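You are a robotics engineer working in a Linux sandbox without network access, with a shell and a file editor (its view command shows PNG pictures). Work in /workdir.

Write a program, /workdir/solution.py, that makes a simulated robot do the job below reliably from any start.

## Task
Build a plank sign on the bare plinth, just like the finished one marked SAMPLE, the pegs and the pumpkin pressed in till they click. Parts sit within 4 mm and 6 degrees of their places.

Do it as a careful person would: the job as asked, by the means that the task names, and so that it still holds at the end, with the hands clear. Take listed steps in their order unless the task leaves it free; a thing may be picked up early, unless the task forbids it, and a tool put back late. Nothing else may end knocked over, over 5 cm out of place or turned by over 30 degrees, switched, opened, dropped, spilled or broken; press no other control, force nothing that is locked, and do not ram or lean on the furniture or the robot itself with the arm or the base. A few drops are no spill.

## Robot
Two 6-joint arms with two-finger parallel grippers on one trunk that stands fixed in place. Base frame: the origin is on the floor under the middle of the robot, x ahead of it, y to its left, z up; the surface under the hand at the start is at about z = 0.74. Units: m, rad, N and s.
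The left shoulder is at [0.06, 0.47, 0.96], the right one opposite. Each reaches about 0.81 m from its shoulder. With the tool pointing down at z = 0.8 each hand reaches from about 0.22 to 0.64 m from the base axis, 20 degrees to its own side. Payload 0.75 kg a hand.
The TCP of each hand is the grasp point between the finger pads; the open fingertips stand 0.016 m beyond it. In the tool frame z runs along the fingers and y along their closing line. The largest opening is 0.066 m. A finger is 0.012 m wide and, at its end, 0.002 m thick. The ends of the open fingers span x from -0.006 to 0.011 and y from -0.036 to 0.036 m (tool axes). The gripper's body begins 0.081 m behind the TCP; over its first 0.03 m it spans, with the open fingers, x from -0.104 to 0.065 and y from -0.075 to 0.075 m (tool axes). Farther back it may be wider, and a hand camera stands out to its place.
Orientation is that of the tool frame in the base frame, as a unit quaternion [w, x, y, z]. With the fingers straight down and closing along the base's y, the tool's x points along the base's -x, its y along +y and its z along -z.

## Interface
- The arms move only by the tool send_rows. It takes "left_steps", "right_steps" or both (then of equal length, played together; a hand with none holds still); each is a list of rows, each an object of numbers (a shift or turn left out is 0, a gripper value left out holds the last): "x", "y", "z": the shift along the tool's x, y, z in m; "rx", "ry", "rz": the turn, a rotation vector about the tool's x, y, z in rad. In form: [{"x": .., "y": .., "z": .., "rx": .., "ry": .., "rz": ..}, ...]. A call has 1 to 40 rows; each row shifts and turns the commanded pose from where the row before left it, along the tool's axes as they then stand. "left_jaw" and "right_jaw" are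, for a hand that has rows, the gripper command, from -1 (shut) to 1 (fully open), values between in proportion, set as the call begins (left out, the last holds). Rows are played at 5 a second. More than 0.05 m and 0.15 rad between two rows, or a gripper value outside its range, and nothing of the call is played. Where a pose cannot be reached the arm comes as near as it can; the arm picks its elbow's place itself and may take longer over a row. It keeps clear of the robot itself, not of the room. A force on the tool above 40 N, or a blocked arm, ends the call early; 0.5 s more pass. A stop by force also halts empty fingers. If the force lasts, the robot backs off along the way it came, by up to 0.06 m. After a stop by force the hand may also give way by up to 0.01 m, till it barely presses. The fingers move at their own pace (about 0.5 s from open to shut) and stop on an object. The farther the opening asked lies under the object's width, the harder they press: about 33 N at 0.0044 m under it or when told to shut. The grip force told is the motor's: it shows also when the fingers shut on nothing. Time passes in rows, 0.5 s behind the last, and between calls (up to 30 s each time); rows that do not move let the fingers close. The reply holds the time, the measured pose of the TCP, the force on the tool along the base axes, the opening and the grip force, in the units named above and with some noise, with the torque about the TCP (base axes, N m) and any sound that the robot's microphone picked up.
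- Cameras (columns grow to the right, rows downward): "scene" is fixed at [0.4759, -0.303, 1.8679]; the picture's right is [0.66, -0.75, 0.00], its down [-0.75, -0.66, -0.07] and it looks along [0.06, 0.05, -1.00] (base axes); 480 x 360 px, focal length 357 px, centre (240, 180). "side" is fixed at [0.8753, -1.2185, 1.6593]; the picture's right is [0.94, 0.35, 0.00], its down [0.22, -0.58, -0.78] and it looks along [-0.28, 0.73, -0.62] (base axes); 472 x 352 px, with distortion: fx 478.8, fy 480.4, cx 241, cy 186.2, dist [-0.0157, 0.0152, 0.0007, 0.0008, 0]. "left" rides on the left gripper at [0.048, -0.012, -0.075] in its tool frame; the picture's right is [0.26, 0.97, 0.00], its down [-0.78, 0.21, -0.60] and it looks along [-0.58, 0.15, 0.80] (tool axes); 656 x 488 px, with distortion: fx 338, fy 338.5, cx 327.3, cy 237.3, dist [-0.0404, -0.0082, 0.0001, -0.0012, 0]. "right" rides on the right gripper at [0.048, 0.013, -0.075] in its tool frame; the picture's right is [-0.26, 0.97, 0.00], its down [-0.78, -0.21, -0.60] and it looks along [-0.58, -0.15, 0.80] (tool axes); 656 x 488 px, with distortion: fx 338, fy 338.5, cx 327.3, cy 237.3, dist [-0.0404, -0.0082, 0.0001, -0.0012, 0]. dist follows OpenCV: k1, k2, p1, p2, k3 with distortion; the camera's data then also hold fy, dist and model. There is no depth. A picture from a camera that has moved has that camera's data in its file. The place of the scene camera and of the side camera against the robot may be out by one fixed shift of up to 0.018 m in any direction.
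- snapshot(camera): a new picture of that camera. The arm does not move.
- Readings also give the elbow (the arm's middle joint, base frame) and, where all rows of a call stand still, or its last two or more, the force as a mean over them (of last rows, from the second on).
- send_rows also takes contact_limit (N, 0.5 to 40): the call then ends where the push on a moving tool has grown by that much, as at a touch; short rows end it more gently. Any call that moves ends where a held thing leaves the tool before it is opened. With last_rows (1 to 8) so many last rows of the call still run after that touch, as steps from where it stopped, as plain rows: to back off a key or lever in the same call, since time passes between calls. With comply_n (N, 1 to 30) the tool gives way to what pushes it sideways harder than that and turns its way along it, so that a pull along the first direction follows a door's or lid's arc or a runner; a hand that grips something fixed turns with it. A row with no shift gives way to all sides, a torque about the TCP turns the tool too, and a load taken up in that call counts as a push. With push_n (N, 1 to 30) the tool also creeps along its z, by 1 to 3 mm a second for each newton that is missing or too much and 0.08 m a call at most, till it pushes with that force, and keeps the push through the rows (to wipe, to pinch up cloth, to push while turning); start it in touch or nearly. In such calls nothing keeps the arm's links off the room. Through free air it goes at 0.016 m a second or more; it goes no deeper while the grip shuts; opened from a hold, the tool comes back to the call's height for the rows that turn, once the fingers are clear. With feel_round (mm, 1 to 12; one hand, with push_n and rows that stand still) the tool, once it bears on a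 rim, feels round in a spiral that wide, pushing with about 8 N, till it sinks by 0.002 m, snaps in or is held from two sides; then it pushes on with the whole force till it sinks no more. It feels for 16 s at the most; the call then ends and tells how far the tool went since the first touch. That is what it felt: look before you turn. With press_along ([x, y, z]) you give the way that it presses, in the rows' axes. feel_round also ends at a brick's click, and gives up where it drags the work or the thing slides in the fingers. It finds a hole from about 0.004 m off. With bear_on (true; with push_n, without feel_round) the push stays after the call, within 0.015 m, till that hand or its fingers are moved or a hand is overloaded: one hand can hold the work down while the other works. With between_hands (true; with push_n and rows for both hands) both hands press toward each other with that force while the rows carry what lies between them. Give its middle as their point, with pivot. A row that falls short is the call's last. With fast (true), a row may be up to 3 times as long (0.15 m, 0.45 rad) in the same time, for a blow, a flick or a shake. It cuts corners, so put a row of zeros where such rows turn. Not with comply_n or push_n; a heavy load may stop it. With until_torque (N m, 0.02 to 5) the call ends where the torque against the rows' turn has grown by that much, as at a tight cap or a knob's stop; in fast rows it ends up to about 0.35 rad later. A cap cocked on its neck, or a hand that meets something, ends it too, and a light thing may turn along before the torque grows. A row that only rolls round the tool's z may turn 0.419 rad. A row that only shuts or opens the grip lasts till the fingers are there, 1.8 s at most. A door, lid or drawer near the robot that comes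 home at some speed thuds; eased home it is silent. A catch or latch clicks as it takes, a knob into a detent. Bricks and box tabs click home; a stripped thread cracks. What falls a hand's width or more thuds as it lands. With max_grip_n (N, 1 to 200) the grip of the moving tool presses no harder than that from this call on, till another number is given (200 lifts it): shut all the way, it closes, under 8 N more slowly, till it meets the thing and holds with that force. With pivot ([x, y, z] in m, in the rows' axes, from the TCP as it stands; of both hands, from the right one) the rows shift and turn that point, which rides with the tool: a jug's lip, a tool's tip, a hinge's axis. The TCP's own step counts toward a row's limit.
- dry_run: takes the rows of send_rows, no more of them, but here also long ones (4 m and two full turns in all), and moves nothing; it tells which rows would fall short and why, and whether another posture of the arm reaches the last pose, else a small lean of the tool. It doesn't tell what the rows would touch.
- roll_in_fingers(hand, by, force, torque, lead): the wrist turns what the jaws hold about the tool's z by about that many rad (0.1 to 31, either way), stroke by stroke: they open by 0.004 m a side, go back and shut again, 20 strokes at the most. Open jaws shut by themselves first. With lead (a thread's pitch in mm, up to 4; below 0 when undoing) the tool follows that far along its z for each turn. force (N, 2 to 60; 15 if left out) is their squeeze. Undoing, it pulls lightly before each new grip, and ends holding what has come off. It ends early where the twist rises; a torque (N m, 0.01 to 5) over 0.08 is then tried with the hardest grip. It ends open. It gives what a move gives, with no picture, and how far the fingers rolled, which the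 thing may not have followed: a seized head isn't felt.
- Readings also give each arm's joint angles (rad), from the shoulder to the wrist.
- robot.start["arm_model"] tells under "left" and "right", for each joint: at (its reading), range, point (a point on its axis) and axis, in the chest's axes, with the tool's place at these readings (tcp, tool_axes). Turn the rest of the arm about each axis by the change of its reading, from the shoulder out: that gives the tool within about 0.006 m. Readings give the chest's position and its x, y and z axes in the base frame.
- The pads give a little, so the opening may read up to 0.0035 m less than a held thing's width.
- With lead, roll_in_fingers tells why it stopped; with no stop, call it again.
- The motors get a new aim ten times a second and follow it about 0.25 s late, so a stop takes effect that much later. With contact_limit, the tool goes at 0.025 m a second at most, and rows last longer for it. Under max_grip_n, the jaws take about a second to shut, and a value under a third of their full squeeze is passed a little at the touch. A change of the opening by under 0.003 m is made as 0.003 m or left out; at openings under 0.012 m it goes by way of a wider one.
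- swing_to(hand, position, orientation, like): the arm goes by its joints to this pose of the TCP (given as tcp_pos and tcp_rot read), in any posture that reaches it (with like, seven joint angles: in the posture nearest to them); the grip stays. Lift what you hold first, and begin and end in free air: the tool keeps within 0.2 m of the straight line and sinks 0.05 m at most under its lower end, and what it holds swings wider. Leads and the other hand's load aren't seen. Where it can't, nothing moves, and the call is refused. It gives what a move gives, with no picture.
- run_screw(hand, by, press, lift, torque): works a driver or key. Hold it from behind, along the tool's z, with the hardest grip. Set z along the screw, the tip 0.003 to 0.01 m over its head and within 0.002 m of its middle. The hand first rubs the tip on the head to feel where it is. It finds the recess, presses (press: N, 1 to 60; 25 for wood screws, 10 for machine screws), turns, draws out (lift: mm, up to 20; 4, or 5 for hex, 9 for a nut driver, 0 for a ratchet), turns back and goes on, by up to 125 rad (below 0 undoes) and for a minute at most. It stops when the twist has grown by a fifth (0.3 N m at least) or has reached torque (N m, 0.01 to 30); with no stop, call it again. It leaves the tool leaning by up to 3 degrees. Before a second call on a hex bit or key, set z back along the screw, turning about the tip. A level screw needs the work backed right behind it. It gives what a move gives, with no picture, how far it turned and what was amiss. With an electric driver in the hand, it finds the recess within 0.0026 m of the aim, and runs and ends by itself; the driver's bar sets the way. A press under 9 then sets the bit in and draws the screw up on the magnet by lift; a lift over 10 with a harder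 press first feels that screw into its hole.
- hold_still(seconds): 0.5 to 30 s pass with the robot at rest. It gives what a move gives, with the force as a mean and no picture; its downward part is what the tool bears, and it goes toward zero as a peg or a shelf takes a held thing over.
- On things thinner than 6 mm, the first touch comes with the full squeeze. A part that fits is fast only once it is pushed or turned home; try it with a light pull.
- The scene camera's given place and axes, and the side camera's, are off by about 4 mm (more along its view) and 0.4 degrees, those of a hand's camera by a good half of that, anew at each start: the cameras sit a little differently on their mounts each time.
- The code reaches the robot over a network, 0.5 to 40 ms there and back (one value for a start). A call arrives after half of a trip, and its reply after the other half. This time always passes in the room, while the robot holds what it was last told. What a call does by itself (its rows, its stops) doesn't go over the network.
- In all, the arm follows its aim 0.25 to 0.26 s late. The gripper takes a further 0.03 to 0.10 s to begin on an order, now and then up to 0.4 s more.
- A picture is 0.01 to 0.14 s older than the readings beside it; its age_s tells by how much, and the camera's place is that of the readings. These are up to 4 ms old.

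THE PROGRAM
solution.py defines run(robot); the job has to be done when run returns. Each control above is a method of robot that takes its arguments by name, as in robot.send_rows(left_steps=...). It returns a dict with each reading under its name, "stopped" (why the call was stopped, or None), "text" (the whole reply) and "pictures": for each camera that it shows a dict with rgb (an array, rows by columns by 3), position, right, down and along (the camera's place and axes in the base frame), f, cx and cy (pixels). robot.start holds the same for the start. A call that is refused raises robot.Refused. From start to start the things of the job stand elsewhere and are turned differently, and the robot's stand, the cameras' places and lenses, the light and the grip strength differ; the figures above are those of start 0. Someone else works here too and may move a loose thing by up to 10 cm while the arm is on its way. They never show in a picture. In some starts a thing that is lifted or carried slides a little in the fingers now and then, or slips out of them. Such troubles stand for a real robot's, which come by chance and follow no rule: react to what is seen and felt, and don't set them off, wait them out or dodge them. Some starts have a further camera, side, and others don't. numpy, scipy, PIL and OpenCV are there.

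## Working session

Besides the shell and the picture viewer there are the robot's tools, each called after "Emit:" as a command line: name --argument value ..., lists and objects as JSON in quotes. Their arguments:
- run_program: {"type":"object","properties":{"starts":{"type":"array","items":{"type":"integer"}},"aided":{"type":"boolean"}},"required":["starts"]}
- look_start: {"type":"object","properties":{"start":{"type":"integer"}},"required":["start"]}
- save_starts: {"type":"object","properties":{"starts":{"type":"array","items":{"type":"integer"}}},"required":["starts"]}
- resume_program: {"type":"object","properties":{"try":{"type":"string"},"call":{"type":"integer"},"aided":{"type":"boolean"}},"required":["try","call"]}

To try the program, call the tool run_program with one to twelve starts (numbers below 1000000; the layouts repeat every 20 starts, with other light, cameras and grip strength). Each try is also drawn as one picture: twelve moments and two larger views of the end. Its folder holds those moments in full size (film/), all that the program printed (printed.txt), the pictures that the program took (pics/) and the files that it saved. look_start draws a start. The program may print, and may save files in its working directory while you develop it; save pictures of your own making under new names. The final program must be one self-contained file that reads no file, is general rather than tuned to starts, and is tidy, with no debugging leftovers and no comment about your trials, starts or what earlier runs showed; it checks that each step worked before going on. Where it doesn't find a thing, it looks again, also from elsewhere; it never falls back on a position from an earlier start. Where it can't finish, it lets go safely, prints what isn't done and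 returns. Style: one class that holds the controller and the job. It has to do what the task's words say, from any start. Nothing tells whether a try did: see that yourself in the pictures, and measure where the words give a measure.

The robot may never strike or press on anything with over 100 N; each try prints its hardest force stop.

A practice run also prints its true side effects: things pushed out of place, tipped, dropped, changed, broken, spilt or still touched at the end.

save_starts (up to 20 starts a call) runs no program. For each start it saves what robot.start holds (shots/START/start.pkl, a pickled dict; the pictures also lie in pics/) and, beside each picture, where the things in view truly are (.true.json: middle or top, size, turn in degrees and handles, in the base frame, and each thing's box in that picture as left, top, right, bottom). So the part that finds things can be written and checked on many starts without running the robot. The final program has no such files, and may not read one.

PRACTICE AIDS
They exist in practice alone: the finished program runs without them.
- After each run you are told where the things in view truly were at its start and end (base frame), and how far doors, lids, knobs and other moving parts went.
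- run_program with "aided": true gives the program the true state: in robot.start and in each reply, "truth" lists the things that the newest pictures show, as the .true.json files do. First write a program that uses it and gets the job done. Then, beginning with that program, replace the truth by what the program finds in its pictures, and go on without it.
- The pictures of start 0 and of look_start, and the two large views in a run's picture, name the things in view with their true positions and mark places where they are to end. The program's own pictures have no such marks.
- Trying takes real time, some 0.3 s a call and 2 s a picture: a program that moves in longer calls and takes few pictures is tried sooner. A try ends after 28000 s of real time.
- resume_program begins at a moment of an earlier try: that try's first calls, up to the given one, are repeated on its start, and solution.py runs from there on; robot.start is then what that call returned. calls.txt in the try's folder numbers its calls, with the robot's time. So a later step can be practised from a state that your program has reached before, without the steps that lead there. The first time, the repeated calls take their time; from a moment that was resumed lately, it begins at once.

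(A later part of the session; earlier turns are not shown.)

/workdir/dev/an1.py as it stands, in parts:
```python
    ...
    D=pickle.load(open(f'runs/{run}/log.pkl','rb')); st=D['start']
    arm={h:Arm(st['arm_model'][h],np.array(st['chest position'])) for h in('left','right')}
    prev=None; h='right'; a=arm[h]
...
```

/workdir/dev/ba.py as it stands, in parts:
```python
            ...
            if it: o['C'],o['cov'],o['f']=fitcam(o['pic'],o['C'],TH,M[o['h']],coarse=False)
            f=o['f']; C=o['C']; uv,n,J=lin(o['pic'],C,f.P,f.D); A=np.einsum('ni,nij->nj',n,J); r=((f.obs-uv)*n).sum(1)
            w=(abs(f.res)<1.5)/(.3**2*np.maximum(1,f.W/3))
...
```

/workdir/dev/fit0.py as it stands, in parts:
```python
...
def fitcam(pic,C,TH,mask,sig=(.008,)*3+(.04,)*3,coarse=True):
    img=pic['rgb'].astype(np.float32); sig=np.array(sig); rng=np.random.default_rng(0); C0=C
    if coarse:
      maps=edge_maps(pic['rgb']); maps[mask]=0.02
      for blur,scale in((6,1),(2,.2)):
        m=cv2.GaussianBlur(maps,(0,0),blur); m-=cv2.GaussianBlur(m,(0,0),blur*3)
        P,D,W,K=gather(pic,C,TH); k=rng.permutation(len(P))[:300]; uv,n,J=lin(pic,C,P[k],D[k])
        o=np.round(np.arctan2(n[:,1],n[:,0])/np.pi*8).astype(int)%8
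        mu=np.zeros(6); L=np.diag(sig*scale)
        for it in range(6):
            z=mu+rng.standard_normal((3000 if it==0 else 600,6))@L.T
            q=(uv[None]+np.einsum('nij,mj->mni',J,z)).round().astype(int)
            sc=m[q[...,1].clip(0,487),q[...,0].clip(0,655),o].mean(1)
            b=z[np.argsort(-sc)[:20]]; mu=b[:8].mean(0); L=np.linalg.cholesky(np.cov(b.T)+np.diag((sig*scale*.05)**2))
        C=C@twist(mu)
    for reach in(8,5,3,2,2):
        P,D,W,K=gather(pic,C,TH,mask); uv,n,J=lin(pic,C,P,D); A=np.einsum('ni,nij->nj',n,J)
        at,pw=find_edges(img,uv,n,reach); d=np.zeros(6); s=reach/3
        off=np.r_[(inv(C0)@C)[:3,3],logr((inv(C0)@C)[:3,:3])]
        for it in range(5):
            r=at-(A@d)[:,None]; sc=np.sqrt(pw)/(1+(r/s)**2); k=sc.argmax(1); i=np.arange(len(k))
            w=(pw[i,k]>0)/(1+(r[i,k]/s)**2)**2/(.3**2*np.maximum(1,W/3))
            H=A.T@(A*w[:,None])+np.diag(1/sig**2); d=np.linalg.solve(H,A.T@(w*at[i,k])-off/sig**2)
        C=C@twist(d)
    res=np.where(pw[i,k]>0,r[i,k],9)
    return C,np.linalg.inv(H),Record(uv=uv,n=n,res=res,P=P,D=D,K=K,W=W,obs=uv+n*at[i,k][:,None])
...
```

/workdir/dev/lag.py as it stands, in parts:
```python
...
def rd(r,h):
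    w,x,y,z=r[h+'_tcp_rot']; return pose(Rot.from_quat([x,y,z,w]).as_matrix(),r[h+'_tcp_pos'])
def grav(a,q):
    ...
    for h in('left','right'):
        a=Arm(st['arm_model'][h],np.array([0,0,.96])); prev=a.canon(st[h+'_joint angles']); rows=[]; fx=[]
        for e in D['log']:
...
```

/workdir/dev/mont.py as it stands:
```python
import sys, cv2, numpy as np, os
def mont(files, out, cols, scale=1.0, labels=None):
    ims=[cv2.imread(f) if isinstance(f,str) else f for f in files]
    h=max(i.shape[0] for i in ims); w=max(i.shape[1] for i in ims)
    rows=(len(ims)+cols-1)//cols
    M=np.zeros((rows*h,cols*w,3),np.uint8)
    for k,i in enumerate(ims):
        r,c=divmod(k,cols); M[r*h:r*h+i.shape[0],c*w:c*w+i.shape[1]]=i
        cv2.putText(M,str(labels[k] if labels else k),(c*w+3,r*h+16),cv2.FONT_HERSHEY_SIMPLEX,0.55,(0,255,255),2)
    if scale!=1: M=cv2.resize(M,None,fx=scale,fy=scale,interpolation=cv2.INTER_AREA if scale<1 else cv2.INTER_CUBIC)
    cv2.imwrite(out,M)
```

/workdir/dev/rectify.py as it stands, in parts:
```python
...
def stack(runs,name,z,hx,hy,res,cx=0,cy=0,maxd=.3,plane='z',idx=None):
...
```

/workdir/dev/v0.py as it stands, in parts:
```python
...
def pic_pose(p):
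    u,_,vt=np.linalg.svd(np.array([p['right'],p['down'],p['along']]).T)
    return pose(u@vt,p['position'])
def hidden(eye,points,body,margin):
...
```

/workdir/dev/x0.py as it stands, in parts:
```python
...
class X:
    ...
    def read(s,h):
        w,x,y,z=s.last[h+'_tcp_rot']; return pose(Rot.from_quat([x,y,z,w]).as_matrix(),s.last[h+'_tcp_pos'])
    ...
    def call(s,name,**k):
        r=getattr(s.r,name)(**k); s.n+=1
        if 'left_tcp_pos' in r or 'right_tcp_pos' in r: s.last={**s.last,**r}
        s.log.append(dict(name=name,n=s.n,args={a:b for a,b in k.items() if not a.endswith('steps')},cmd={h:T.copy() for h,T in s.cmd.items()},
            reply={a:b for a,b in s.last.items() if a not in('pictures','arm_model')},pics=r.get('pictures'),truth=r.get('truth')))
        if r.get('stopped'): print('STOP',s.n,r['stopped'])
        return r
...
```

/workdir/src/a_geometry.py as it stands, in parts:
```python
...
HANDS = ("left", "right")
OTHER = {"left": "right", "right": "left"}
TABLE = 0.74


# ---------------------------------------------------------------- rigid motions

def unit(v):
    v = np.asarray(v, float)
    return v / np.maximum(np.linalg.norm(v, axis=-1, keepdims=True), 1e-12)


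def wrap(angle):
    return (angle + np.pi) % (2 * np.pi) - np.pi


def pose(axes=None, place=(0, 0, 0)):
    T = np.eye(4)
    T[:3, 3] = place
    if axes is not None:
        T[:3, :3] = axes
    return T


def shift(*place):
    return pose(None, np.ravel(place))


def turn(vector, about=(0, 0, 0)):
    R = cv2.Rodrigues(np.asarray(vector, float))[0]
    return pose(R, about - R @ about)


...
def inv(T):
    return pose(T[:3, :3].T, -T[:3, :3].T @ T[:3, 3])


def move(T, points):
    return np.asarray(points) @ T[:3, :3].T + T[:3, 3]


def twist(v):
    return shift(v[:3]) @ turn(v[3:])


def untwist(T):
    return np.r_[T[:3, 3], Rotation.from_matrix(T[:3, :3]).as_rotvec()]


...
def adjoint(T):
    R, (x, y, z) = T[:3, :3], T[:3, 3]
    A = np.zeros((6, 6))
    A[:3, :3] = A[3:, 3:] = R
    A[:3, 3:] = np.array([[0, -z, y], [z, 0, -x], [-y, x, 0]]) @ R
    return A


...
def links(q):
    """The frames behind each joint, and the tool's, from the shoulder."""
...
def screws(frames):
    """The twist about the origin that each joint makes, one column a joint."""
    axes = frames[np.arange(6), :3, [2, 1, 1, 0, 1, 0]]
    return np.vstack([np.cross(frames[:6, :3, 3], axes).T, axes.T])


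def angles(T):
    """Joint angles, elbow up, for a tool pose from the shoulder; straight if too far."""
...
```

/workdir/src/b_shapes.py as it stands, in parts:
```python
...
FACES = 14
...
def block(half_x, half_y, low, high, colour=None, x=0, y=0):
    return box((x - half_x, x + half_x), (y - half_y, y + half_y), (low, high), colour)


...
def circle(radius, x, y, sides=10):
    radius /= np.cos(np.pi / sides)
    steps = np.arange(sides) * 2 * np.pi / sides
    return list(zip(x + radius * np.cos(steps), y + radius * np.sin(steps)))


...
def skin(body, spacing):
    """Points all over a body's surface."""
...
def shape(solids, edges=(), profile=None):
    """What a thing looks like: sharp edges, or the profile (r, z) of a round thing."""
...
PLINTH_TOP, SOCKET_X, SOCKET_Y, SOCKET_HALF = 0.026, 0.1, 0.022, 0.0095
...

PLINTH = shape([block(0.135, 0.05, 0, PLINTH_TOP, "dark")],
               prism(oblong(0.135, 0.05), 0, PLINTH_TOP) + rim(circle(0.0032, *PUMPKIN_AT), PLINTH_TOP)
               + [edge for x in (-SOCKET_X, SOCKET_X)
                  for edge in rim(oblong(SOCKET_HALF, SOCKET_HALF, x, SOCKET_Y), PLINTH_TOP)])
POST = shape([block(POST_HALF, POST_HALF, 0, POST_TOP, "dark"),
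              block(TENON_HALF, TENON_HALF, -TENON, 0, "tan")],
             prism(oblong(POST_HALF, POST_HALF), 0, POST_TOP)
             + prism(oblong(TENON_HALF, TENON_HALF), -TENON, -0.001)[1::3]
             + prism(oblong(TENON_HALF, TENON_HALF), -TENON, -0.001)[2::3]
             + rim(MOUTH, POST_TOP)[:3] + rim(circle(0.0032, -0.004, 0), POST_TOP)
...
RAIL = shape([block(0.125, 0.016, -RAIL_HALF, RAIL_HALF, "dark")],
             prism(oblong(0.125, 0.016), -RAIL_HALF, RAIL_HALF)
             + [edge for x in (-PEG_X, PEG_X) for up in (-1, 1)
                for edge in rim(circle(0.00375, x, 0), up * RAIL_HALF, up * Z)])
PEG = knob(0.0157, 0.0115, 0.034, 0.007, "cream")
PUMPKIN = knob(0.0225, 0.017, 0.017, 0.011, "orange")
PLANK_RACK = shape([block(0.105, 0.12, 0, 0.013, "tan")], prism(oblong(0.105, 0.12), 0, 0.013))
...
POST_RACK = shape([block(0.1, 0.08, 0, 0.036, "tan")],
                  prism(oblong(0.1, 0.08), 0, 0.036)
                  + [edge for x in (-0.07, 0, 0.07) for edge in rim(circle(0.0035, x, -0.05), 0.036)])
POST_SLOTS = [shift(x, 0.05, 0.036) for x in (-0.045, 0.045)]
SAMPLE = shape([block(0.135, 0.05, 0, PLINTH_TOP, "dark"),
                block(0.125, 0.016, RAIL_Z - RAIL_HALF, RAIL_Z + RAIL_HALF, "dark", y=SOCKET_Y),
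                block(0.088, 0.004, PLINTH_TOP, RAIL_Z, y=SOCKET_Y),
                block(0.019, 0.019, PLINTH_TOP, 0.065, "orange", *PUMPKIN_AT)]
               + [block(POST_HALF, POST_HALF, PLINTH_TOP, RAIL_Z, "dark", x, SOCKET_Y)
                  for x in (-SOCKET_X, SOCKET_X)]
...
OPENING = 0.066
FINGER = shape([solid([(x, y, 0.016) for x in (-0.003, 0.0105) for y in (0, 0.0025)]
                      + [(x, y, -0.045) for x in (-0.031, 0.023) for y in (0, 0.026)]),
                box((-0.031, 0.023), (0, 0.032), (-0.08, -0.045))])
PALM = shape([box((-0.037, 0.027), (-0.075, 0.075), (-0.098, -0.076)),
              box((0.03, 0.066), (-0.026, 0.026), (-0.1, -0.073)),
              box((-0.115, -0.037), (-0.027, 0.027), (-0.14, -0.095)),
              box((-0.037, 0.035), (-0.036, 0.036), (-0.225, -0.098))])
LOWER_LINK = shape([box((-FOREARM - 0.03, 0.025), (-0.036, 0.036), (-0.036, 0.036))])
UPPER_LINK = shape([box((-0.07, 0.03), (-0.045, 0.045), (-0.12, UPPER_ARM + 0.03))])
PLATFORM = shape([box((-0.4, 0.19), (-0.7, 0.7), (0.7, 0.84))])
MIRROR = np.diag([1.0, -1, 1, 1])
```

```bash
cd /workdir; python - <<'EOF'
import re
s=open('src/b_shapes.py').read()
s=s.replace('''PLINTH = shape([block(0.135, 0.05, 0, PLINTH_TOP, "dark")],
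''','''PLINTH = shape([block(0.135, 0.05, 0, PLINTH_TOP, "dark")]
               + [block(0.006, 0.006, 0.024, 0.025, "shade", x, SOCKET_Y) for x in (-SOCKET_X, SOCKET_X)],
''')
open('src/b_shapes.py','w').write(s)
EOF
cat > src/c_pictures.py <<'EOF'

# ---------------------------------------------------------------- pictures

# Tints against the table's, as warmth, lack of green and lightness (see tints).
COLOURS = {"dark": (0.74, 0.02, -0.18), "tan": (0.8, -0.16, -0.03), "cream": (0.3, -0.05, 0.12),
           "shade": (0.55, 0.0, -0.62), "orange": (1.45, 0.06, -0.12), "yellow": (1.3, -0.69, 0.0),
           "green": (0.5, -0.53, -0.1), "red": (1.12, 0.62, -0.17)}


def tints(rgb):
    r, g, b = np.moveaxis(np.log(rgb + 12), -1, 0)
    return np.stack([r - b, r + b - 2 * g, (r + g + b) * 0.35 / 3], -1)


def likeness(tint, colour):
    """How much of this colour, from 0 to 1, is mixed with the table's."""
    colour = np.float32(colour)
    part = tint @ colour / (colour @ colour)
    rest = tint - np.clip(part, 0, 1.25)[..., None] * colour
    return np.clip(part, 0, 1) * np.exp(-(rest ** 2).sum(-1) / (0.02 + 0.05 * (colour @ colour)))


def camera_pose(picture):
    u, _, vt = np.linalg.svd(np.array([picture["right"], picture["down"], picture["along"]]).T)
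    return pose(u @ vt, picture["position"])


def project(lens, points):
    """Pixels of points given in the camera's frame."""
    depth = np.maximum(points[..., 2], 1e-3)
    x, y = points[..., 0] / depth, points[..., 1] / depth
    k1, k2, p1, p2, k3 = lens.get("dist", (0, 0, 0, 0, 0))
    r = np.minimum(x * x + y * y, 2.0)
    gain = 1 + r * (k1 + r * (k2 + r * k3))
    return np.stack([lens["cx"] + lens["f"] * (x * gain + 2 * p1 * x * y + p2 * (r + 2 * x * x)),
                     lens["cy"] + lens.get("fy", lens["f"]) * (y * gain + p1 * (r + 2 * y * y) + 2 * p2 * x * y)], -1)


def in_picture(lens, points):
    pixels, (rows, columns) = project(lens, points), lens["rgb"].shape[:2]
    return (points[..., 2] > 0.02) & (pixels > 4).all(-1) & (pixels < (columns - 5, rows - 5)).all(-1)


def sample(image, pixels):
    grid = pixels.astype(np.float32).reshape(len(pixels), -1, 2)
    parts = [cv2.remap(image, grid[k:k + 30000], None, cv2.INTER_LINEAR, borderMode=cv2.BORDER_REPLICATE)
             for k in range(0, len(grid), 30000)]
    return np.concatenate(parts).reshape(pixels.shape[:-1] + image.shape[2:])


def heights(points, planes):
    """How far each point lies over each plane of each body."""
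    flat_planes = np.float32(planes.reshape(-1, 4))
    found = np.float32(points) @ flat_planes[:, :3].T + flat_planes[:, 3]
    return found.reshape(len(points), -1, FACES)


def hidden(eye, points, planes):
    """Whether one of the bodies cuts the line of sight to each point."""
    at_eye, at_point = heights(eye[None], planes), heights(points, planes)
    which, body = np.nonzero(~((at_eye > 0) & (at_point > 0)).any(2))
    a, b = at_eye[0, body], at_point[which, body]
    cut = a / np.where(a == b, 1e-9, a - b)
    crossed = np.where(a > 0, cut, 0).max(1) < np.where(b > 0, cut, 1).min(1)
    return np.bincount(which[crossed], minlength=len(points)) > 0


def grown(planes, margin):
    return planes - (0, 0, 0, margin)


def contour(form, eye):
    """The edges that face an eye: points, steps along them, edge numbers, model error."""
    if form.profile is None:
        beads = form.beads
        sight = unit(eye - beads[:, :3])
        facing = np.maximum((sight * beads[:, 6:9]).sum(1), (sight * beads[:, 9:12]).sum(1))
        beads = beads[facing > 0.03]
        return beads[:, :3], beads[:, 3:6], beads[:, 12].astype(int), np.zeros(len(beads))
    found = []
    for piece, (line, slop) in enumerate(form.profile):
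        run = np.r_[0, np.cumsum(np.linalg.norm(np.diff(line, axis=0), axis=1))]
        r, z = (np.interp(np.arange(0.0002, run[-1], 0.0002), run, column) for column in line.T)
        out, up = unit(np.c_[np.gradient(z), -np.gradient(r)]).T
        cosine = (r - up * (eye[2] - z) / out) / max(np.hypot(*eye[:2]), 1e-6)
        for side in (-1, 1):
            angle = np.arctan2(eye[1], eye[0]) + side * np.arccos(np.clip(cosine, -1, 1))
            ring = np.c_[np.cos(angle), np.sin(angle)]
            points = np.c_[ring * r[:, None], z]
            along = unit(np.cross(np.c_[ring * out[:, None], up], eye - points))
            step = along * np.abs((np.gradient(points, axis=0) * along).sum(1, keepdims=True))
            rows = np.c_[points, step, np.full(len(r), 2 * piece + (side > 0)), np.full(len(r), slop)]
            found.append(rows[np.abs(cosine) < 0.98])
    found = np.vstack(found)
    return found[:, :3], found[:, 3:6], found[:, 6].astype(int), found[:, 7]


def edge_maps(rgb):
    """Edge strength across each of eight directions."""
    image = cv2.GaussianBlur(rgb, (0, 0), 1.0)
    level = cv2.GaussianBlur(image.mean(2), (0, 0), 3) + 30
    gx, gy = cv2.Sobel(image, -1, 1, 0) / 8, cv2.Sobel(image, -1, 0, 1) / 8
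    xx, xy, yy = (cv2.GaussianBlur((a * b).sum(2), (0, 0), 0.8) / level ** 2
                  for a, b in ((gx, gx), (gx, gy), (gy, gy)))
    angle = np.arange(8, dtype=np.float32)[:, None, None] * np.float32(np.pi / 8)
    across = np.cos(angle) ** 2 * xx + np.sin(2 * angle) * xy + np.sin(angle) ** 2 * yy
    power = np.sqrt(np.maximum(across, 0)) - 1.5 * np.sqrt(np.maximum(xx + yy - across, 0))
    power = np.maximum(power - 0.01, 0)
    return np.ascontiguousarray(np.moveaxis(power / (power + 0.05), 0, -1))


def find_edges(rgb, pixels, normals, reach):
    """Places and strengths of the edges met along each normal."""
    steps = np.arange(-reach - 1.5, reach + 1.6, 0.5)
    line = pixels[:, None] + steps[None, :, None] * normals[:, None]
    tangents = (normals[:, ::-1] * (1, -1))[:, None]
    cut = sum(sample(rgb, line + k * tangents) for k in (-1.5, -0.5, 0.5, 1.5)) / 4
    slope = np.linalg.norm(cut[:, 4:] - cut[:, :-4] + cut[:, 3:-1] - cut[:, 1:-3], axis=2) / 3
    level = (cut[:, 4:] + cut[:, :-4]).mean(2) / 2 + 30
    a, b, c = slope[:, :-2], slope[:, 1:-1], slope[:, 2:]
    power = np.where((b >= a) & (b > c), b / level[:, 1:-1], 0)
    power[power < np.maximum(0.035, 0.25 * power.max(1, keepdims=True))] = 0
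    return steps[3:-3] + np.clip(0.25 * (a - c) / np.minimum(a - 2 * b + c, -1e-6), -0.5, 0.5), power


def climb(score, mean, spread, rng, first=600, rounds=5):
    """Cross-entropy search for the best score; score takes one guess a row."""
    root, best = np.diag(spread), mean
    for count in [first] + [300] * rounds:
        guesses = np.vstack([best, mean + rng.standard_normal((count, len(mean))) @ root.T])
        marks = score(guesses)
        elite = guesses[np.argsort(-marks)[:24]]
        best, mean = elite[0], elite[:8].mean(0)
        root = np.linalg.cholesky(np.atleast_2d(np.cov(elite.T)) + np.diag(np.square(spread) / 400))
    return best, marks.max()


def probes(parts, rng):
    """Points in and around the coloured bodies of a resting thing: (colour, points, weights)."""
    bodies = [(colour or body.colour, move(T, body.points), move(T, skin(body, 0.004)))
              for form, T, colour in parts for body in form.solids if body.colour]
    found = []
    for colour, corners, surface in bodies:
        middle, size = corners.mean(0), np.ptp(corners, axis=0)
        inner = surface[rng.integers(len(surface), size=int(10 + 140 * size.max()))] - middle
        inner = middle + inner * np.maximum(1 - 0.006 / size, 0.3)
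        found.append((colour, inner, np.full(len(inner), 1 / len(inner))))
        if corners[:, 2].min() > 0.02 or size[2] > 0.06:
            continue
        hull = corners[ConvexHull(corners[:, :2]).vertices, :2]
        sides = np.roll(hull, -1, 0) - hull
        run = np.r_[0, np.cumsum(np.linalg.norm(sides, axis=1))]
        at = (np.arange(len(inner)) + 0.5) * run[-1] / len(inner)
        k = np.searchsorted(run, at) - 1
        ring = hull[k] + unit(sides[k]) * (at - run[k])[:, None]
        ring += unit(sides[k])[:, ::-1] * (1, -1) * (0.005 + 0.15 * size[2])
        found.append((colour, np.c_[ring, np.full(len(ring), middle[2])], np.full(len(ring), -1 / len(ring))))
    return [(colour, points, weights / len(bodies)) for colour, points, weights in found]

EOF
cat > src/d_state.py <<'EOF'

class SignBuilder:
    """The controller and the job."""

    def __init__(self, robot):
        self.robot, self.reading = robot, robot.start
        self.rng = np.random.default_rng(0)
        self.nodes, self.things, self.cov = [], [], np.zeros((0, 0))
        self.lenses = dict(robot.start["pictures"])
        self.scene = self.node(camera_pose(self.lenses["scene"]), [0.011] * 3 + [0.007] * 3)
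        self.arms = {}
        for hand in HANDS:
            joints = robot.start["arm_model"][hand]
            shoulder = np.add(joints["point"][1], np.round(robot.start["chest position"], 2))
            camera = inv(self.read_tool(hand)) @ camera_pose(self.lenses[hand])
            arm = self.arms[hand] = Record(
                shoulder=shift(shoulder), camera=camera, held=None, width=OPENING,
                sense=np.sign(joints["axis"][0][2]), lags=np.zeros((2, 6)),
                base=self.node(shift(shoulder), [0.005] * 6),
                offsets=self.node(np.zeros(6), [0.03, 0.02, 0.02, 0.05, 0.05, 0.05]),
                slack=self.node(np.eye(4), SLACK), mount=self.node(camera, [0.0025] * 3 + [0.004] * 3))
            arm.q = arm.aim = angles(inv(arm.shoulder) @ self.read_tool(hand))

    # ------------------------------------------------------------ the estimate

    def node(self, value, spread):
        """Six more unknowns: a pose, or an arm's joint offsets."""
        size = len(self.cov)
        made = Record(value=value, slot=slice(size, size + 6), parent=None)
        self.cov = np.pad(self.cov, (0, 6))
        self.cov[made.slot, made.slot] = np.diag(np.square(spread))
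        self.nodes.append(made)
        return made

    def thing(self, name, form, colour=None):
        made = self.node(np.eye(4), np.zeros(6))
        vars(made).update(name=name, form=form, colour=colour, known=False, seated=False)
        self.things.append(made)
        return made

    def put(self, thing, T, spread, parent=None, frame=None):
        """Takes a thing to be at T from now on, riding with a parent thing or hand."""
        thing.parent, thing.known = parent, True
        thing.value = inv(self.locate(parent)[0]) @ T
        self.cov[thing.slot] = self.cov[:, thing.slot] = 0
        self.doubt(thing, spread, shift(T[:3, 3]) if frame is None else frame)

    def doubt(self, thing, spread, frame):
        """Adds uncertainty to a thing's pose, along and about the axes of a frame."""
        root = adjoint(inv(self.where(thing)) @ frame) * spread
        self.cov[thing.slot, thing.slot] += root @ root.T

    def frames(self, hand, q=None):
        """Where the links and the tool truly are when the joints read q."""
        arm = self.arms[hand]
        frames = arm.base.value @ links((arm.q if q is None else q) + arm.offsets.value)
        frames[6] = frames[6] @ arm.slack.value
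        return frames

    def tool(self, hand, q=None):
        return self.frames(hand, q)[6]

    def locate(self, what, q=None):
        """The pose of a thing or hand, and how the unknowns move it."""
        if what is None:
            return np.eye(4), np.zeros((6, len(self.cov)))
        if isinstance(what, str):
            arm, frames, J = self.arms[what], self.frames(what, q), np.zeros((6, len(self.cov)))
            J[:, arm.base.slot], J[:, arm.offsets.slot] = adjoint(arm.base.value), screws(frames)
            J[:, arm.slack.slot] = adjoint(frames[6])
            return frames[6], J
        return self.chain(*self.locate(what.parent), what)

    @staticmethod
    def chain(T, J, node):
        T = T @ node.value
        J[:, node.slot] = adjoint(T)
        return T, J

    def where(self, thing):
        return self.locate(thing)[0]

    def eye(self, camera, q=None):
        if camera == "scene":
            return self.locate(self.scene)
        return self.chain(*self.locate(camera, q), self.arms[camera].mount)

    def memory(self):
        return [(node.value, node.parent) for node in self.nodes], self.cov.copy()

    def recall(self, memory, change=None):
        """Goes back to a remembered estimate, plus a change of its unknowns."""
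        self.cov = memory[1].copy()
        for node, (value, parent) in zip(self.nodes, memory[0]):
            if change is not None:
                step = change[node.slot]
                value = value + step if value.ndim == 1 else value @ twist(step)
            node.value, node.parent = value, parent

    def read_tool(self, hand):
        w, x, y, z = self.reading[hand + "_tcp_rot"]
        return pose(Rotation.from_quat([x, y, z, w]).as_matrix(), self.reading[hand + "_tcp_pos"])

    def note(self, hand, T):
        """Takes in a tool reading; what was learned of the arm's slack fades as it moves."""
        arm = self.arms[hand]
        q = angles(inv(arm.shoulder) @ T)
        keep, slot = np.exp(-np.linalg.norm(q - arm.q) / 0.5), arm.slack.slot
        arm.q, arm.slack.value = q, twist(untwist(arm.slack.value) * keep)
        self.cov[slot] *= keep
        self.cov[:, slot] *= keep
        self.cov[slot, slot] += np.diag(np.square(SLACK)) * (1 - keep ** 2)

    def limbs(self, hand, q=None, width=None):
        """An arm's bodies, fingers first, as (shape, pose)."""
        frames = self.frames(hand, q)
        finger = shift(0, (self.arms[hand].width if width is None else width) / 2, 0)
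        return [(FINGER, frames[6] @ finger), (FINGER, frames[6] @ MIRROR @ finger), (PALM, frames[6]),
                (LOWER_LINK, frames[3]), (UPPER_LINK, frames[1])]

    def present(self, but=()):
        return [thing for thing in self.things if thing.known and not among(thing, but)]

    def placed(self, things):
        return [(thing.form, self.where(thing)) for thing in things]

    def blinds(self, camera=None, q=None, but=()):
        """The planes of all that can hide something."""
        limbs = [limb for hand in HANDS for limb in self.limbs(hand, q if hand == camera else None)]
        things = [grown(planes_of([(form, T)]), -0.0003 if form.profile is None else -0.0012)
                  for form, T in self.placed(self.present(but))]
        return np.vstack(things + [grown(planes_of(limbs + [(PLATFORM, np.eye(4))]), 0.002)])

EOF
cat > src/e_seeing.py <<'EOF'
    # ------------------------------------------------------------ seeing

    def snap(self, camera):
        return self.view_of(camera, self.robot.snapshot(camera=camera)["pictures"][camera])

    def view_of(self, camera, picture):
        self.lenses[camera] = picture
        if camera in HANDS:
            self.note(camera, camera_pose(picture) @ inv(self.arms[camera].camera))
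        return Record(camera=camera, lens=picture, rgb=np.float32(picture["rgb"]), edges={}, tint=None)

    def outline(self, camera, things, q=None, spacing=5):
        """Points on the things' visible edges, and how the unknowns move them in the picture."""
        lens, (C, moves_eye) = self.lenses[camera], self.eye(camera, q)
        blinds, columns = self.blinds(camera, q), []
        for owner, thing in enumerate(things):
            T, moves_thing = self.locate(thing)
            M = inv(C) @ T
            points, steps, edge, slop = contour(thing.form, inv(M)[:3, 3])
            pixels = project(lens, move(M, points))
            along = project(lens, move(M, points + steps)) - pixels
            length = np.linalg.norm(along, axis=1) * in_picture(lens, move(M, points))
            run = np.cumsum(length)
            keep = np.flatnonzero(run // spacing > (run - length) // spacing)
            keep = keep[~hidden(C[:3, 3], move(T, points[keep]), blinds)] if len(keep) else keep
            if len(keep):
                near = move(M, points[keep])
                flow = np.stack([project(lens, near + 1e-5 * axis) - pixels[keep] for axis in (X, Y, Z)], -1) * 1e5
                rows = np.concatenate([flow, np.cross(near[:, None], flow)], -1)
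                columns.append((pixels[keep], unit(along[keep])[:, ::-1] * (1, -1),
                                rows @ (adjoint(inv(C)) @ (moves_thing - moves_eye)),
                                slop[keep] * lens["f"] / near[:, 2],
                                np.bincount(edge[keep])[edge[keep]], np.full(len(keep), owner)))
        if not columns:
            return None
        pixels, normals, flow, slop, fellows, owner = map(np.concatenate, zip(*columns))
        return Record(pixels=pixels, normals=normals, flow=flow, slop=slop, owner=owner,
                      across=np.einsum("ni,nij->nj", normals, flow),
                      weight=1 / ((0.35 ** 2 + slop ** 2) * np.maximum(1, fellows * spacing / 18)))

    def snap_to_edges(self, view, marks):
        """The likely change of the unknowns that lays an outline on the picture's edges."""
        some = self.rng.permutation(len(marks.pixels))[:250]
        values, vectors = np.linalg.eigh(self.cov)
        root = vectors * np.sqrt(np.maximum(values, 0))
        _, sizes, ways = np.linalg.svd(marks.across[some] @ root / np.sqrt(len(some)), full_matrices=False)
        if sizes[0] < 1.2:
            return np.zeros(len(self.cov))
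        ways = root @ ways[sizes > 0.6].T
        flow, sizes = marks.flow[some] @ ways, sizes[sizes > 0.6]
        slant = np.round(np.arctan2(*marks.normals[some].T[::-1]) / np.pi * 8).astype(int) % 8
        best, spread = np.zeros(len(sizes)), np.ones(len(sizes))
        for blur in (6, 2) if sizes[0] > 6 else (2,):
            strength = self.edge_strength(view, blur)

            def score(guesses):
                at = np.round(marks.pixels[some] + np.einsum("nij,mj->mni", flow, guesses)).astype(int)
                at = np.clip(at, 0, np.subtract(strength.shape[1::-1], 1))
                return strength[at[..., 1], at[..., 0], slant].mean(1) * np.exp(-0.01 * (guesses ** 2).sum(1))

            best = climb(score, best, spread, self.rng, 3000 if blur == 6 else 1000)[0]
            spread = np.minimum(1, 4 / sizes)
        return ways @ best

    @staticmethod
    def edge_strength(view, blur):
        if not view.edges:
            view.edges[0] = edge_maps(view.rgb)
        if blur not in view.edges:
            smooth = cv2.GaussianBlur(view.edges[0], (0, 0), blur)
            view.edges[blur] = smooth - cv2.blur(smooth, (8 * blur + 1,) * 2)
        return view.edges[blur]

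    def fit(self, view, things):
        """Updates the estimate by one picture; for each thing, its points and the share that fit."""
        before, marks = self.memory(), self.outline(view.camera, things)
        if marks is None or len(marks.pixels) < 8:
            return np.zeros(len(things), int), np.zeros(len(things))
        change, identity = self.snap_to_edges(view, marks), np.eye(len(self.cov))
        for reach in (5, 3, 2):
            self.recall(before, change)
            marks = self.outline(view.camera, things) or marks
            offsets, power = find_edges(view.rgb, marks.pixels, marks.normals, reach + 1)
            offsets = offsets + (marks.across @ change)[:, None]
            scale, each = (reach / 3 + marks.slop)[:, None], np.arange(len(power))
            for _ in range(4):
                miss = offsets - (marks.across @ change)[:, None]
                nearness = 1 / (1 + (miss / scale) ** 2)
                chosen = each, (np.sqrt(power) * nearness).argmax(1)
                weight = marks.weight * (power[chosen] > 0) * nearness[chosen] ** 2
                gain = (marks.across.T * weight) @ marks.across @ self.cov
                change = self.cov @ np.linalg.solve(identity + gain, marks.across.T @ (weight * offsets[chosen]))
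        self.recall(before, change)
        self.cov -= self.cov @ np.linalg.solve(identity + gain, gain)
        self.cov = (self.cov + self.cov.T) / 2
        fitting = (power[chosen] > 0) & (np.abs(miss[chosen]) < 0.9 + 1.2 * marks.slop)
        count = np.bincount(marks.owner, minlength=len(things))
        return count, np.bincount(marks.owner, fitting, len(things)) / np.maximum(count, 1)

    def tint_of(self, view):
        """The picture's tints against the table's."""
        if view.tint is None:
            tint = tints(view.rgb)
            spots = self.free_spots(view, 0.015)
            if len(spots) < 30:
                spots = self.free_spots(view, 0.004)
            seen = sample(tint, project(view.lens, move(inv(self.eye(view.camera)[0]), spots)))
            view.tint = tint - np.median(seen[seen[:, 0] <= np.percentile(seen[:, 0], 60)], 0)
        return view.tint

    def free_spots(self, view, pitch):
        """Points of the table that the picture shows, as far as known things tell."""
        C = self.eye(view.camera)[0]
        spots = np.array(list(itertools.product(np.arange(0.2, 0.95, pitch), np.arange(-0.76, 0.7, pitch), [TABLE])))
        spots = spots[in_picture(view.lens, move(inv(C), spots))]
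        return spots[~hidden(C[:3, 3], spots, self.blinds())]

    def candidates(self, view, parts, spots, count):
        """Likely (score, x, y, yaw) of a thing that rests like this, by its colours alone."""
        C, groups = inv(self.eye(view.camera)[0]), probes(parts, self.rng)
        maps = {colour: likeness(self.tint_of(view), COLOURS[colour]) for colour, _, _ in groups}

        def score(guesses):
            turned = np.exp(1j * guesses[:, 2:]) * np.ones((1, 1))
            total = 0
            for colour, points, weights in groups:
                at = turned * (points[:, 0] + 1j * points[:, 1]) + guesses[:, :1] + 1j * guesses[:, 1:2]
                at = np.stack([at.real, at.imag, np.broadcast_to(TABLE + points[:, 2], at.shape)], -1)
                total = total + sample(maps[colour], project(view.lens, move(C, at))) @ weights
            return total

        colour, points, _ = groups[0]
        size = np.ptp(points, axis=0).max()
        around = spots[:, None] + (0, 0, points[:, 2].mean()) + 0.12 * size * np.array([0 * X, X, Y, -X, -Y])
        spots = spots[sample(maps[colour], project(view.lens, move(C, around))).mean(1) > 0.15][:, :2]
        if not len(spots):
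            return []
        guesses = np.c_[np.repeat(spots, 24, 0), np.tile(np.arange(24) * np.pi / 12, len(spots))]
        marks, found = np.concatenate([score(part) for part in np.array_split(guesses, 1 + len(guesses) // 5000)]), []
        for _ in range(count):
            start = guesses[marks.argmax()]
            best, mark = climb(score, start, (0.006, 0.006, 0.12), self.rng, 300, 3)
            found.append((mark, *best))
            apart = np.hypot(*(guesses[:, :2] - start[:2]).T) > max(0.03, 0.2 * size)
            marks[~apart & (np.abs(wrap(guesses[:, 2] - start[2])) < 0.7)] = -9
        return sorted(found, reverse=True)

EOF
python - <<'EOF'
s=open('/workdir/src/c_pictures.py').read()
s=s.replace('''def grown(planes, margin):''','''def planes_of(placed):
    """The planes, in the base frame, of shapes given with their poses."""
    return np.vstack([form.planes @ inv(T) for form, T in placed])


def grown(planes, margin):''')
open('/workdir/src/c_pictures.py','w').write(s)
s=open('/workdir/src/a_geometry.py').read()
s=s.replace('''TABLE = 0.74
''','''TABLE = 0.74
SLACK = np.array([0.0005] * 3 + [0.002] * 3)


def among(thing, things):
    return any(thing is other for other in things)
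''')
open('/workdir/src/a_geometry.py','w').write(s)
EOF
cat > dev/t.py <<'EOF'
import sys,json,glob,pickle,time,os
sys.path.insert(0,'/workdir/dev')
src=''.join(open(f).read() for f in sorted(glob.glob('/workdir/src/[a-y]_*.py')))
open('/workdir/dev/sol.py','w').write(src)
from sol import *
from lay import things as truth
from mont import mont
np.set_printoptions(precision=3,suppress=True,linewidth=200)
def load(f):
    p=json.load(open(f[:-4]+'.json')); p['rgb']=cv2.imread(f)[...,::-1].copy(); return p
def draw(b,view,things=None,sc=1,crop=None):
    im=cv2.resize(np.uint8(view.rgb)[...,::-1].copy(),None,fx=sc,fy=sc,interpolation=cv2.INTER_CUBIC)
    m=b.outline(view.camera,things or b.present(),spacing=4 if sc>1 else 6)
    if m is not None:
        o,p=find_edges(view.rgb,m.pixels,m.normals,3); ok=((p>0)&(abs(o)<(.9+1.2*m.slop)[:,None])).any(1)
        for u,k in zip(m.pixels,ok): cv2.circle(im,tuple(((u+.5)*sc).astype(int)),1,(0,255,0) if k else (0,0,255),-1)
    return im
EOF
cat > dev/t1.py <<'EOF'
from t import *
def starts():
    for s in(20,21,24,26,27,28):
        D=pickle.load(open(f'runs/008_start{s}/log.pkl','rb')); yield s,D['start'],D['log'][-1]['reply'],D['log'][-1]['pics']['scene']
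    for r in('006_start7','006_start8'):
        D=pickle.load(open(f'runs/{r}/log.pkl','rb')); e=[e for e in D['log'] if e['pics'] and 'scene' in e['pics']][0]; yield int(r[-1]),D['start'],e['reply'],e['pics']['scene']
I=np.eye(4)
def lying(form,tilt=1.47): 
    R=turn(-tilt*Y); return shift(0,0,form.radius*.93)@R
if __name__=='__main__':
  for s,st,rep,pic in starts():
    b=SignBuilder(Record(start=st)); b.reading=rep
    for h in HANDS: b.note(h,b.read_tool(h))
    v=b.view_of('scene',pic); print('start',s)
    TR=truth(s%20)
    for name,parts in(('sample',[(SAMPLE,I,None)]),('plank rack',[(PLANK_RACK,I,None)]),('post and peg rack',[(POST_RACK,I,None)]+[(POST,T,None) for T in POST_SLOTS]),('bare',[(PLINTH,I,None)]),('rail',[(RAIL,shift(0,0,.008),None)]),('cream',[(PEG,lying(PEG),None)]),('orange wooden',[(PUMPKIN,lying(PUMPKIN),None)])):
        t0=time.time(); c=b.candidates(v,parts,b.free_spots(v,.008),3)
        tr=[(*t['centre'][:2],t['yaw']) for t in TR if name in t['name'].lower()]
        print('  %-18s'%name,'%.1fs'%(time.time()-t0),' | '.join('%.2f: %.3f %.3f %4.0f'%(m,x,y,np.degrees(wrap(a))) for m,x,y,a in c),'  true',tr)
EOF
python dev/t1.py 2>&1 | head -40
```

```text
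start 20
  sample             1.3s 0.60: 0.812 0.103  -44 | 0.53: 0.847 0.133  131 | 0.45: 0.613 -0.238  168   true []
  plank rack         0.5s 0.69: 0.520 -0.459  167 | 0.68: 0.487 -0.452  -92 | 0.68: 0.524 -0.455   87   true [(0.445, 0.119, -116.0)]
  post and peg rack  0.9s 0.41: 0.571 -0.212  161 | 0.40: 0.608 -0.219  166 | 0.39: 0.472 -0.482 -145   true [(0.496, -0.464, -92.0)]
  bare               0.6s 0.50: 0.650 -0.243  167 | 0.36: 0.202 0.552   90 | 0.34: 0.191 0.484   83   true [(0.633, -0.251, 167.0)]
  rail               0.5s 0.74: 0.434 -0.205  102 | 0.72: 0.435 -0.203  -78 | 0.61: 0.430 -0.180  -77   true [(0.423, -0.215, 103.0)]
  cream              0.2s 0.56: 0.442 -0.675   11 | 0.47: 0.924 0.125 -174 | 0.41: 0.922 0.120 -138   true [(0.335, -0.114, 62.0), (0.445, -0.678, -60.0)]
  orange wooden      0.3s 0.41: 0.384 -0.261  -61 | 0.40: 0.550 0.089   34 | 0.39: 0.577 0.144   32   true [(0.371, -0.27, -170.0)]
start 21
  sample             1.4s 0.59: 0.798 0.280 -107 | 0.51: 0.840 0.267   72 | 0.48: 0.557 -0.041  180   true []
  plank rack         0.4s 0.72: 0.361 -0.287 -176 | 0.63: 0.438 0.263  -89 | 0.63: 0.352 -0.286   21   true [(0.475, 0.261, -88.0)]
  post and peg rack  0.9s 0.41: 0.497 -0.015 -152 | 0.41: 0.522 -0.016 -155 | 0.40: 0.465 0.229 -120   true [(0.378, -0.289, -82.0)]
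  bare               0.6s 0.52: 0.574 -0.043   -2 | 0.42: 0.578 0.002  178 | 0.32: 0.820 0.283  103   true [(0.584, -0.041, -1.0)]
  rail               0.5s 0.76: 0.348 0.007  -73 | 0.75: 0.348 0.005  107 | 0.58: 0.356 -0.019  -73   true [(0.364, 0.004, -72.0)]
  cream              0.3s 0.37: 0.281 -0.383   71 | 0.35: 0.534 -0.483  127 | 0.34: 0.871 0.244   56   true [(0.539, -0.467, -149.0), (0.305, -0.369, 99.0)]
  orange wooden      0.3s 0.45: 0.247 -0.322   46 | 0.38: 0.561 0.323   61 | 0.38: 0.563 0.353  -64   true [(0.271, -0.313, -38.0)]
start 24
  sample             1.4s 0.68: 0.806 0.271  -73 | 0.60: 0.843 0.279  106 | 0.45: 0.792 0.270   75   true []
  plank rack         0.5s 0.73: 0.500 -0.386 -178 | 0.67: 0.495 -0.401   91 | 0.66: 0.488 -0.401  -91   true [(0.527, 0.235, -76.0)]
  post and peg rack  1.0s 0.45: 0.463 -0.407  -91 | 0.42: 0.593 -0.106   96 | 0.41: 0.601 -0.136  107   true []
  bare               0.7s 0.53: 0.582 -0.077  -77 | 0.35: 0.196 0.572   89 | 0.34: 0.801 0.226  120   true [(0.567, -0.079, -76.0)]
  rail               0.5s 0.79: 0.352 -0.125  131 | 0.57: 0.908 0.236 -134 | 0.55: 0.912 0.239   47   true [(0.339, -0.125, 132.0)]
  cream              0.2s 0.57: 0.315 -0.360   59 | 0.47: 0.904 0.280 -180 | 0.46: 0.576 -0.297 -132   true [(0.31, -0.349, 20.0), (0.55, -0.294, 113.0)]
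  orange wooden      0.3s 0.51: 0.508 -0.552    4 | 0.41: 0.511 -0.548  172 | 0.38: 0.506 -0.549 -110   true [(0.501, -0.547, 4.0)]
start 26
  sample             1.3s 0.67: 0.870 0.087  -61 | 0.61: 0.906 0.105  120 | 0.50: 0.835 0.036  -27   true []
  plank rack         0.4s 0.72: 0.416 -0.426  -91 | 0.71: 0.448 -0.413 -178 | 0.71: 0.449 -0.428   90   true [(0.502, 0.213, -86.0)]
  post and peg rack  1.0s 0.44: 0.568 -0.164   58 | 0.43: 0.415 -0.427  -85 | 0.42: 0.547 -0.201   60   true [(0.436, -0.407, -89.0)]
  bare               0.6s 0.47: 0.583 -0.127   60 | 0.33: 0.544 -0.103 -120 | 0.28: 0.850 0.088  101   true [(0.58, -0.11, 60.0)]
  rail               0.5s 0.79: 0.322 -0.067 -125 | 0.78: 0.319 -0.068   55 | 0.61: 0.342 -0.038 -124   true [(0.32, -0.057, -123.0)]
  cream              0.2s 0.64: 0.336 -0.262 -152 | 0.56: 0.663 -0.446  136 | 0.44: 0.928 0.210 -150   true [(0.327, -0.254, 148.0), (0.653, -0.416, -168.0)]
  orange wooden      0.3s 0.52: 0.318 -0.554  -40 | 0.39: 0.317 -0.550 -110 | 0.36: 0.320 -0.553   -0   true [(0.329, -0.537, -127.0)]
start 27
  sample             1.1s 0.65: 0.818 0.298  -48 | 0.56: 0.847 0.329  132 | 0.49: 0.463 0.102  179   true []
  plank rack         0.3s 0.75: 0.365 -0.305 -162 | 0.72: 0.343 -0.321  -71 | 0.70: 0.353 -0.316  111   true [(0.456, 0.31, -77.0)]
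  post and peg rack  0.7s 0.41: 0.398 0.111 -179 | 0.40: 0.431 0.111 -179 | 0.39: 0.496 0.111  179   true [(0.368, -0.313, -68.0)]
  bare               0.5s 0.57: 0.465 0.107   -1 | 0.41: 0.469 0.150  179 | 0.37: 0.785 0.314  118   true [(0.465, 0.094, 0.0)]
  rail               0.4s 0.75: 0.297 -0.059  139 | 0.74: 0.297 -0.057  -41 | 0.55: 0.265 -0.030  138   true [(0.3, -0.066, 140.0)]
  cream              0.2s 0.63: 0.497 -0.090  146 | 0.55: 0.591 -0.130   90 | 0.40: 0.855 0.510   32   true [(0.59, -0.124, 167.0), (0.487, -0.09, 167.0)]
  orange wooden      0.2s 0.46: 0.676 -0.056  -62 | 0.38: 0.358 0.387   53 | 0.37: 0.684 -0.059  139   true [(0.68, -0.07, -65.0)]
```

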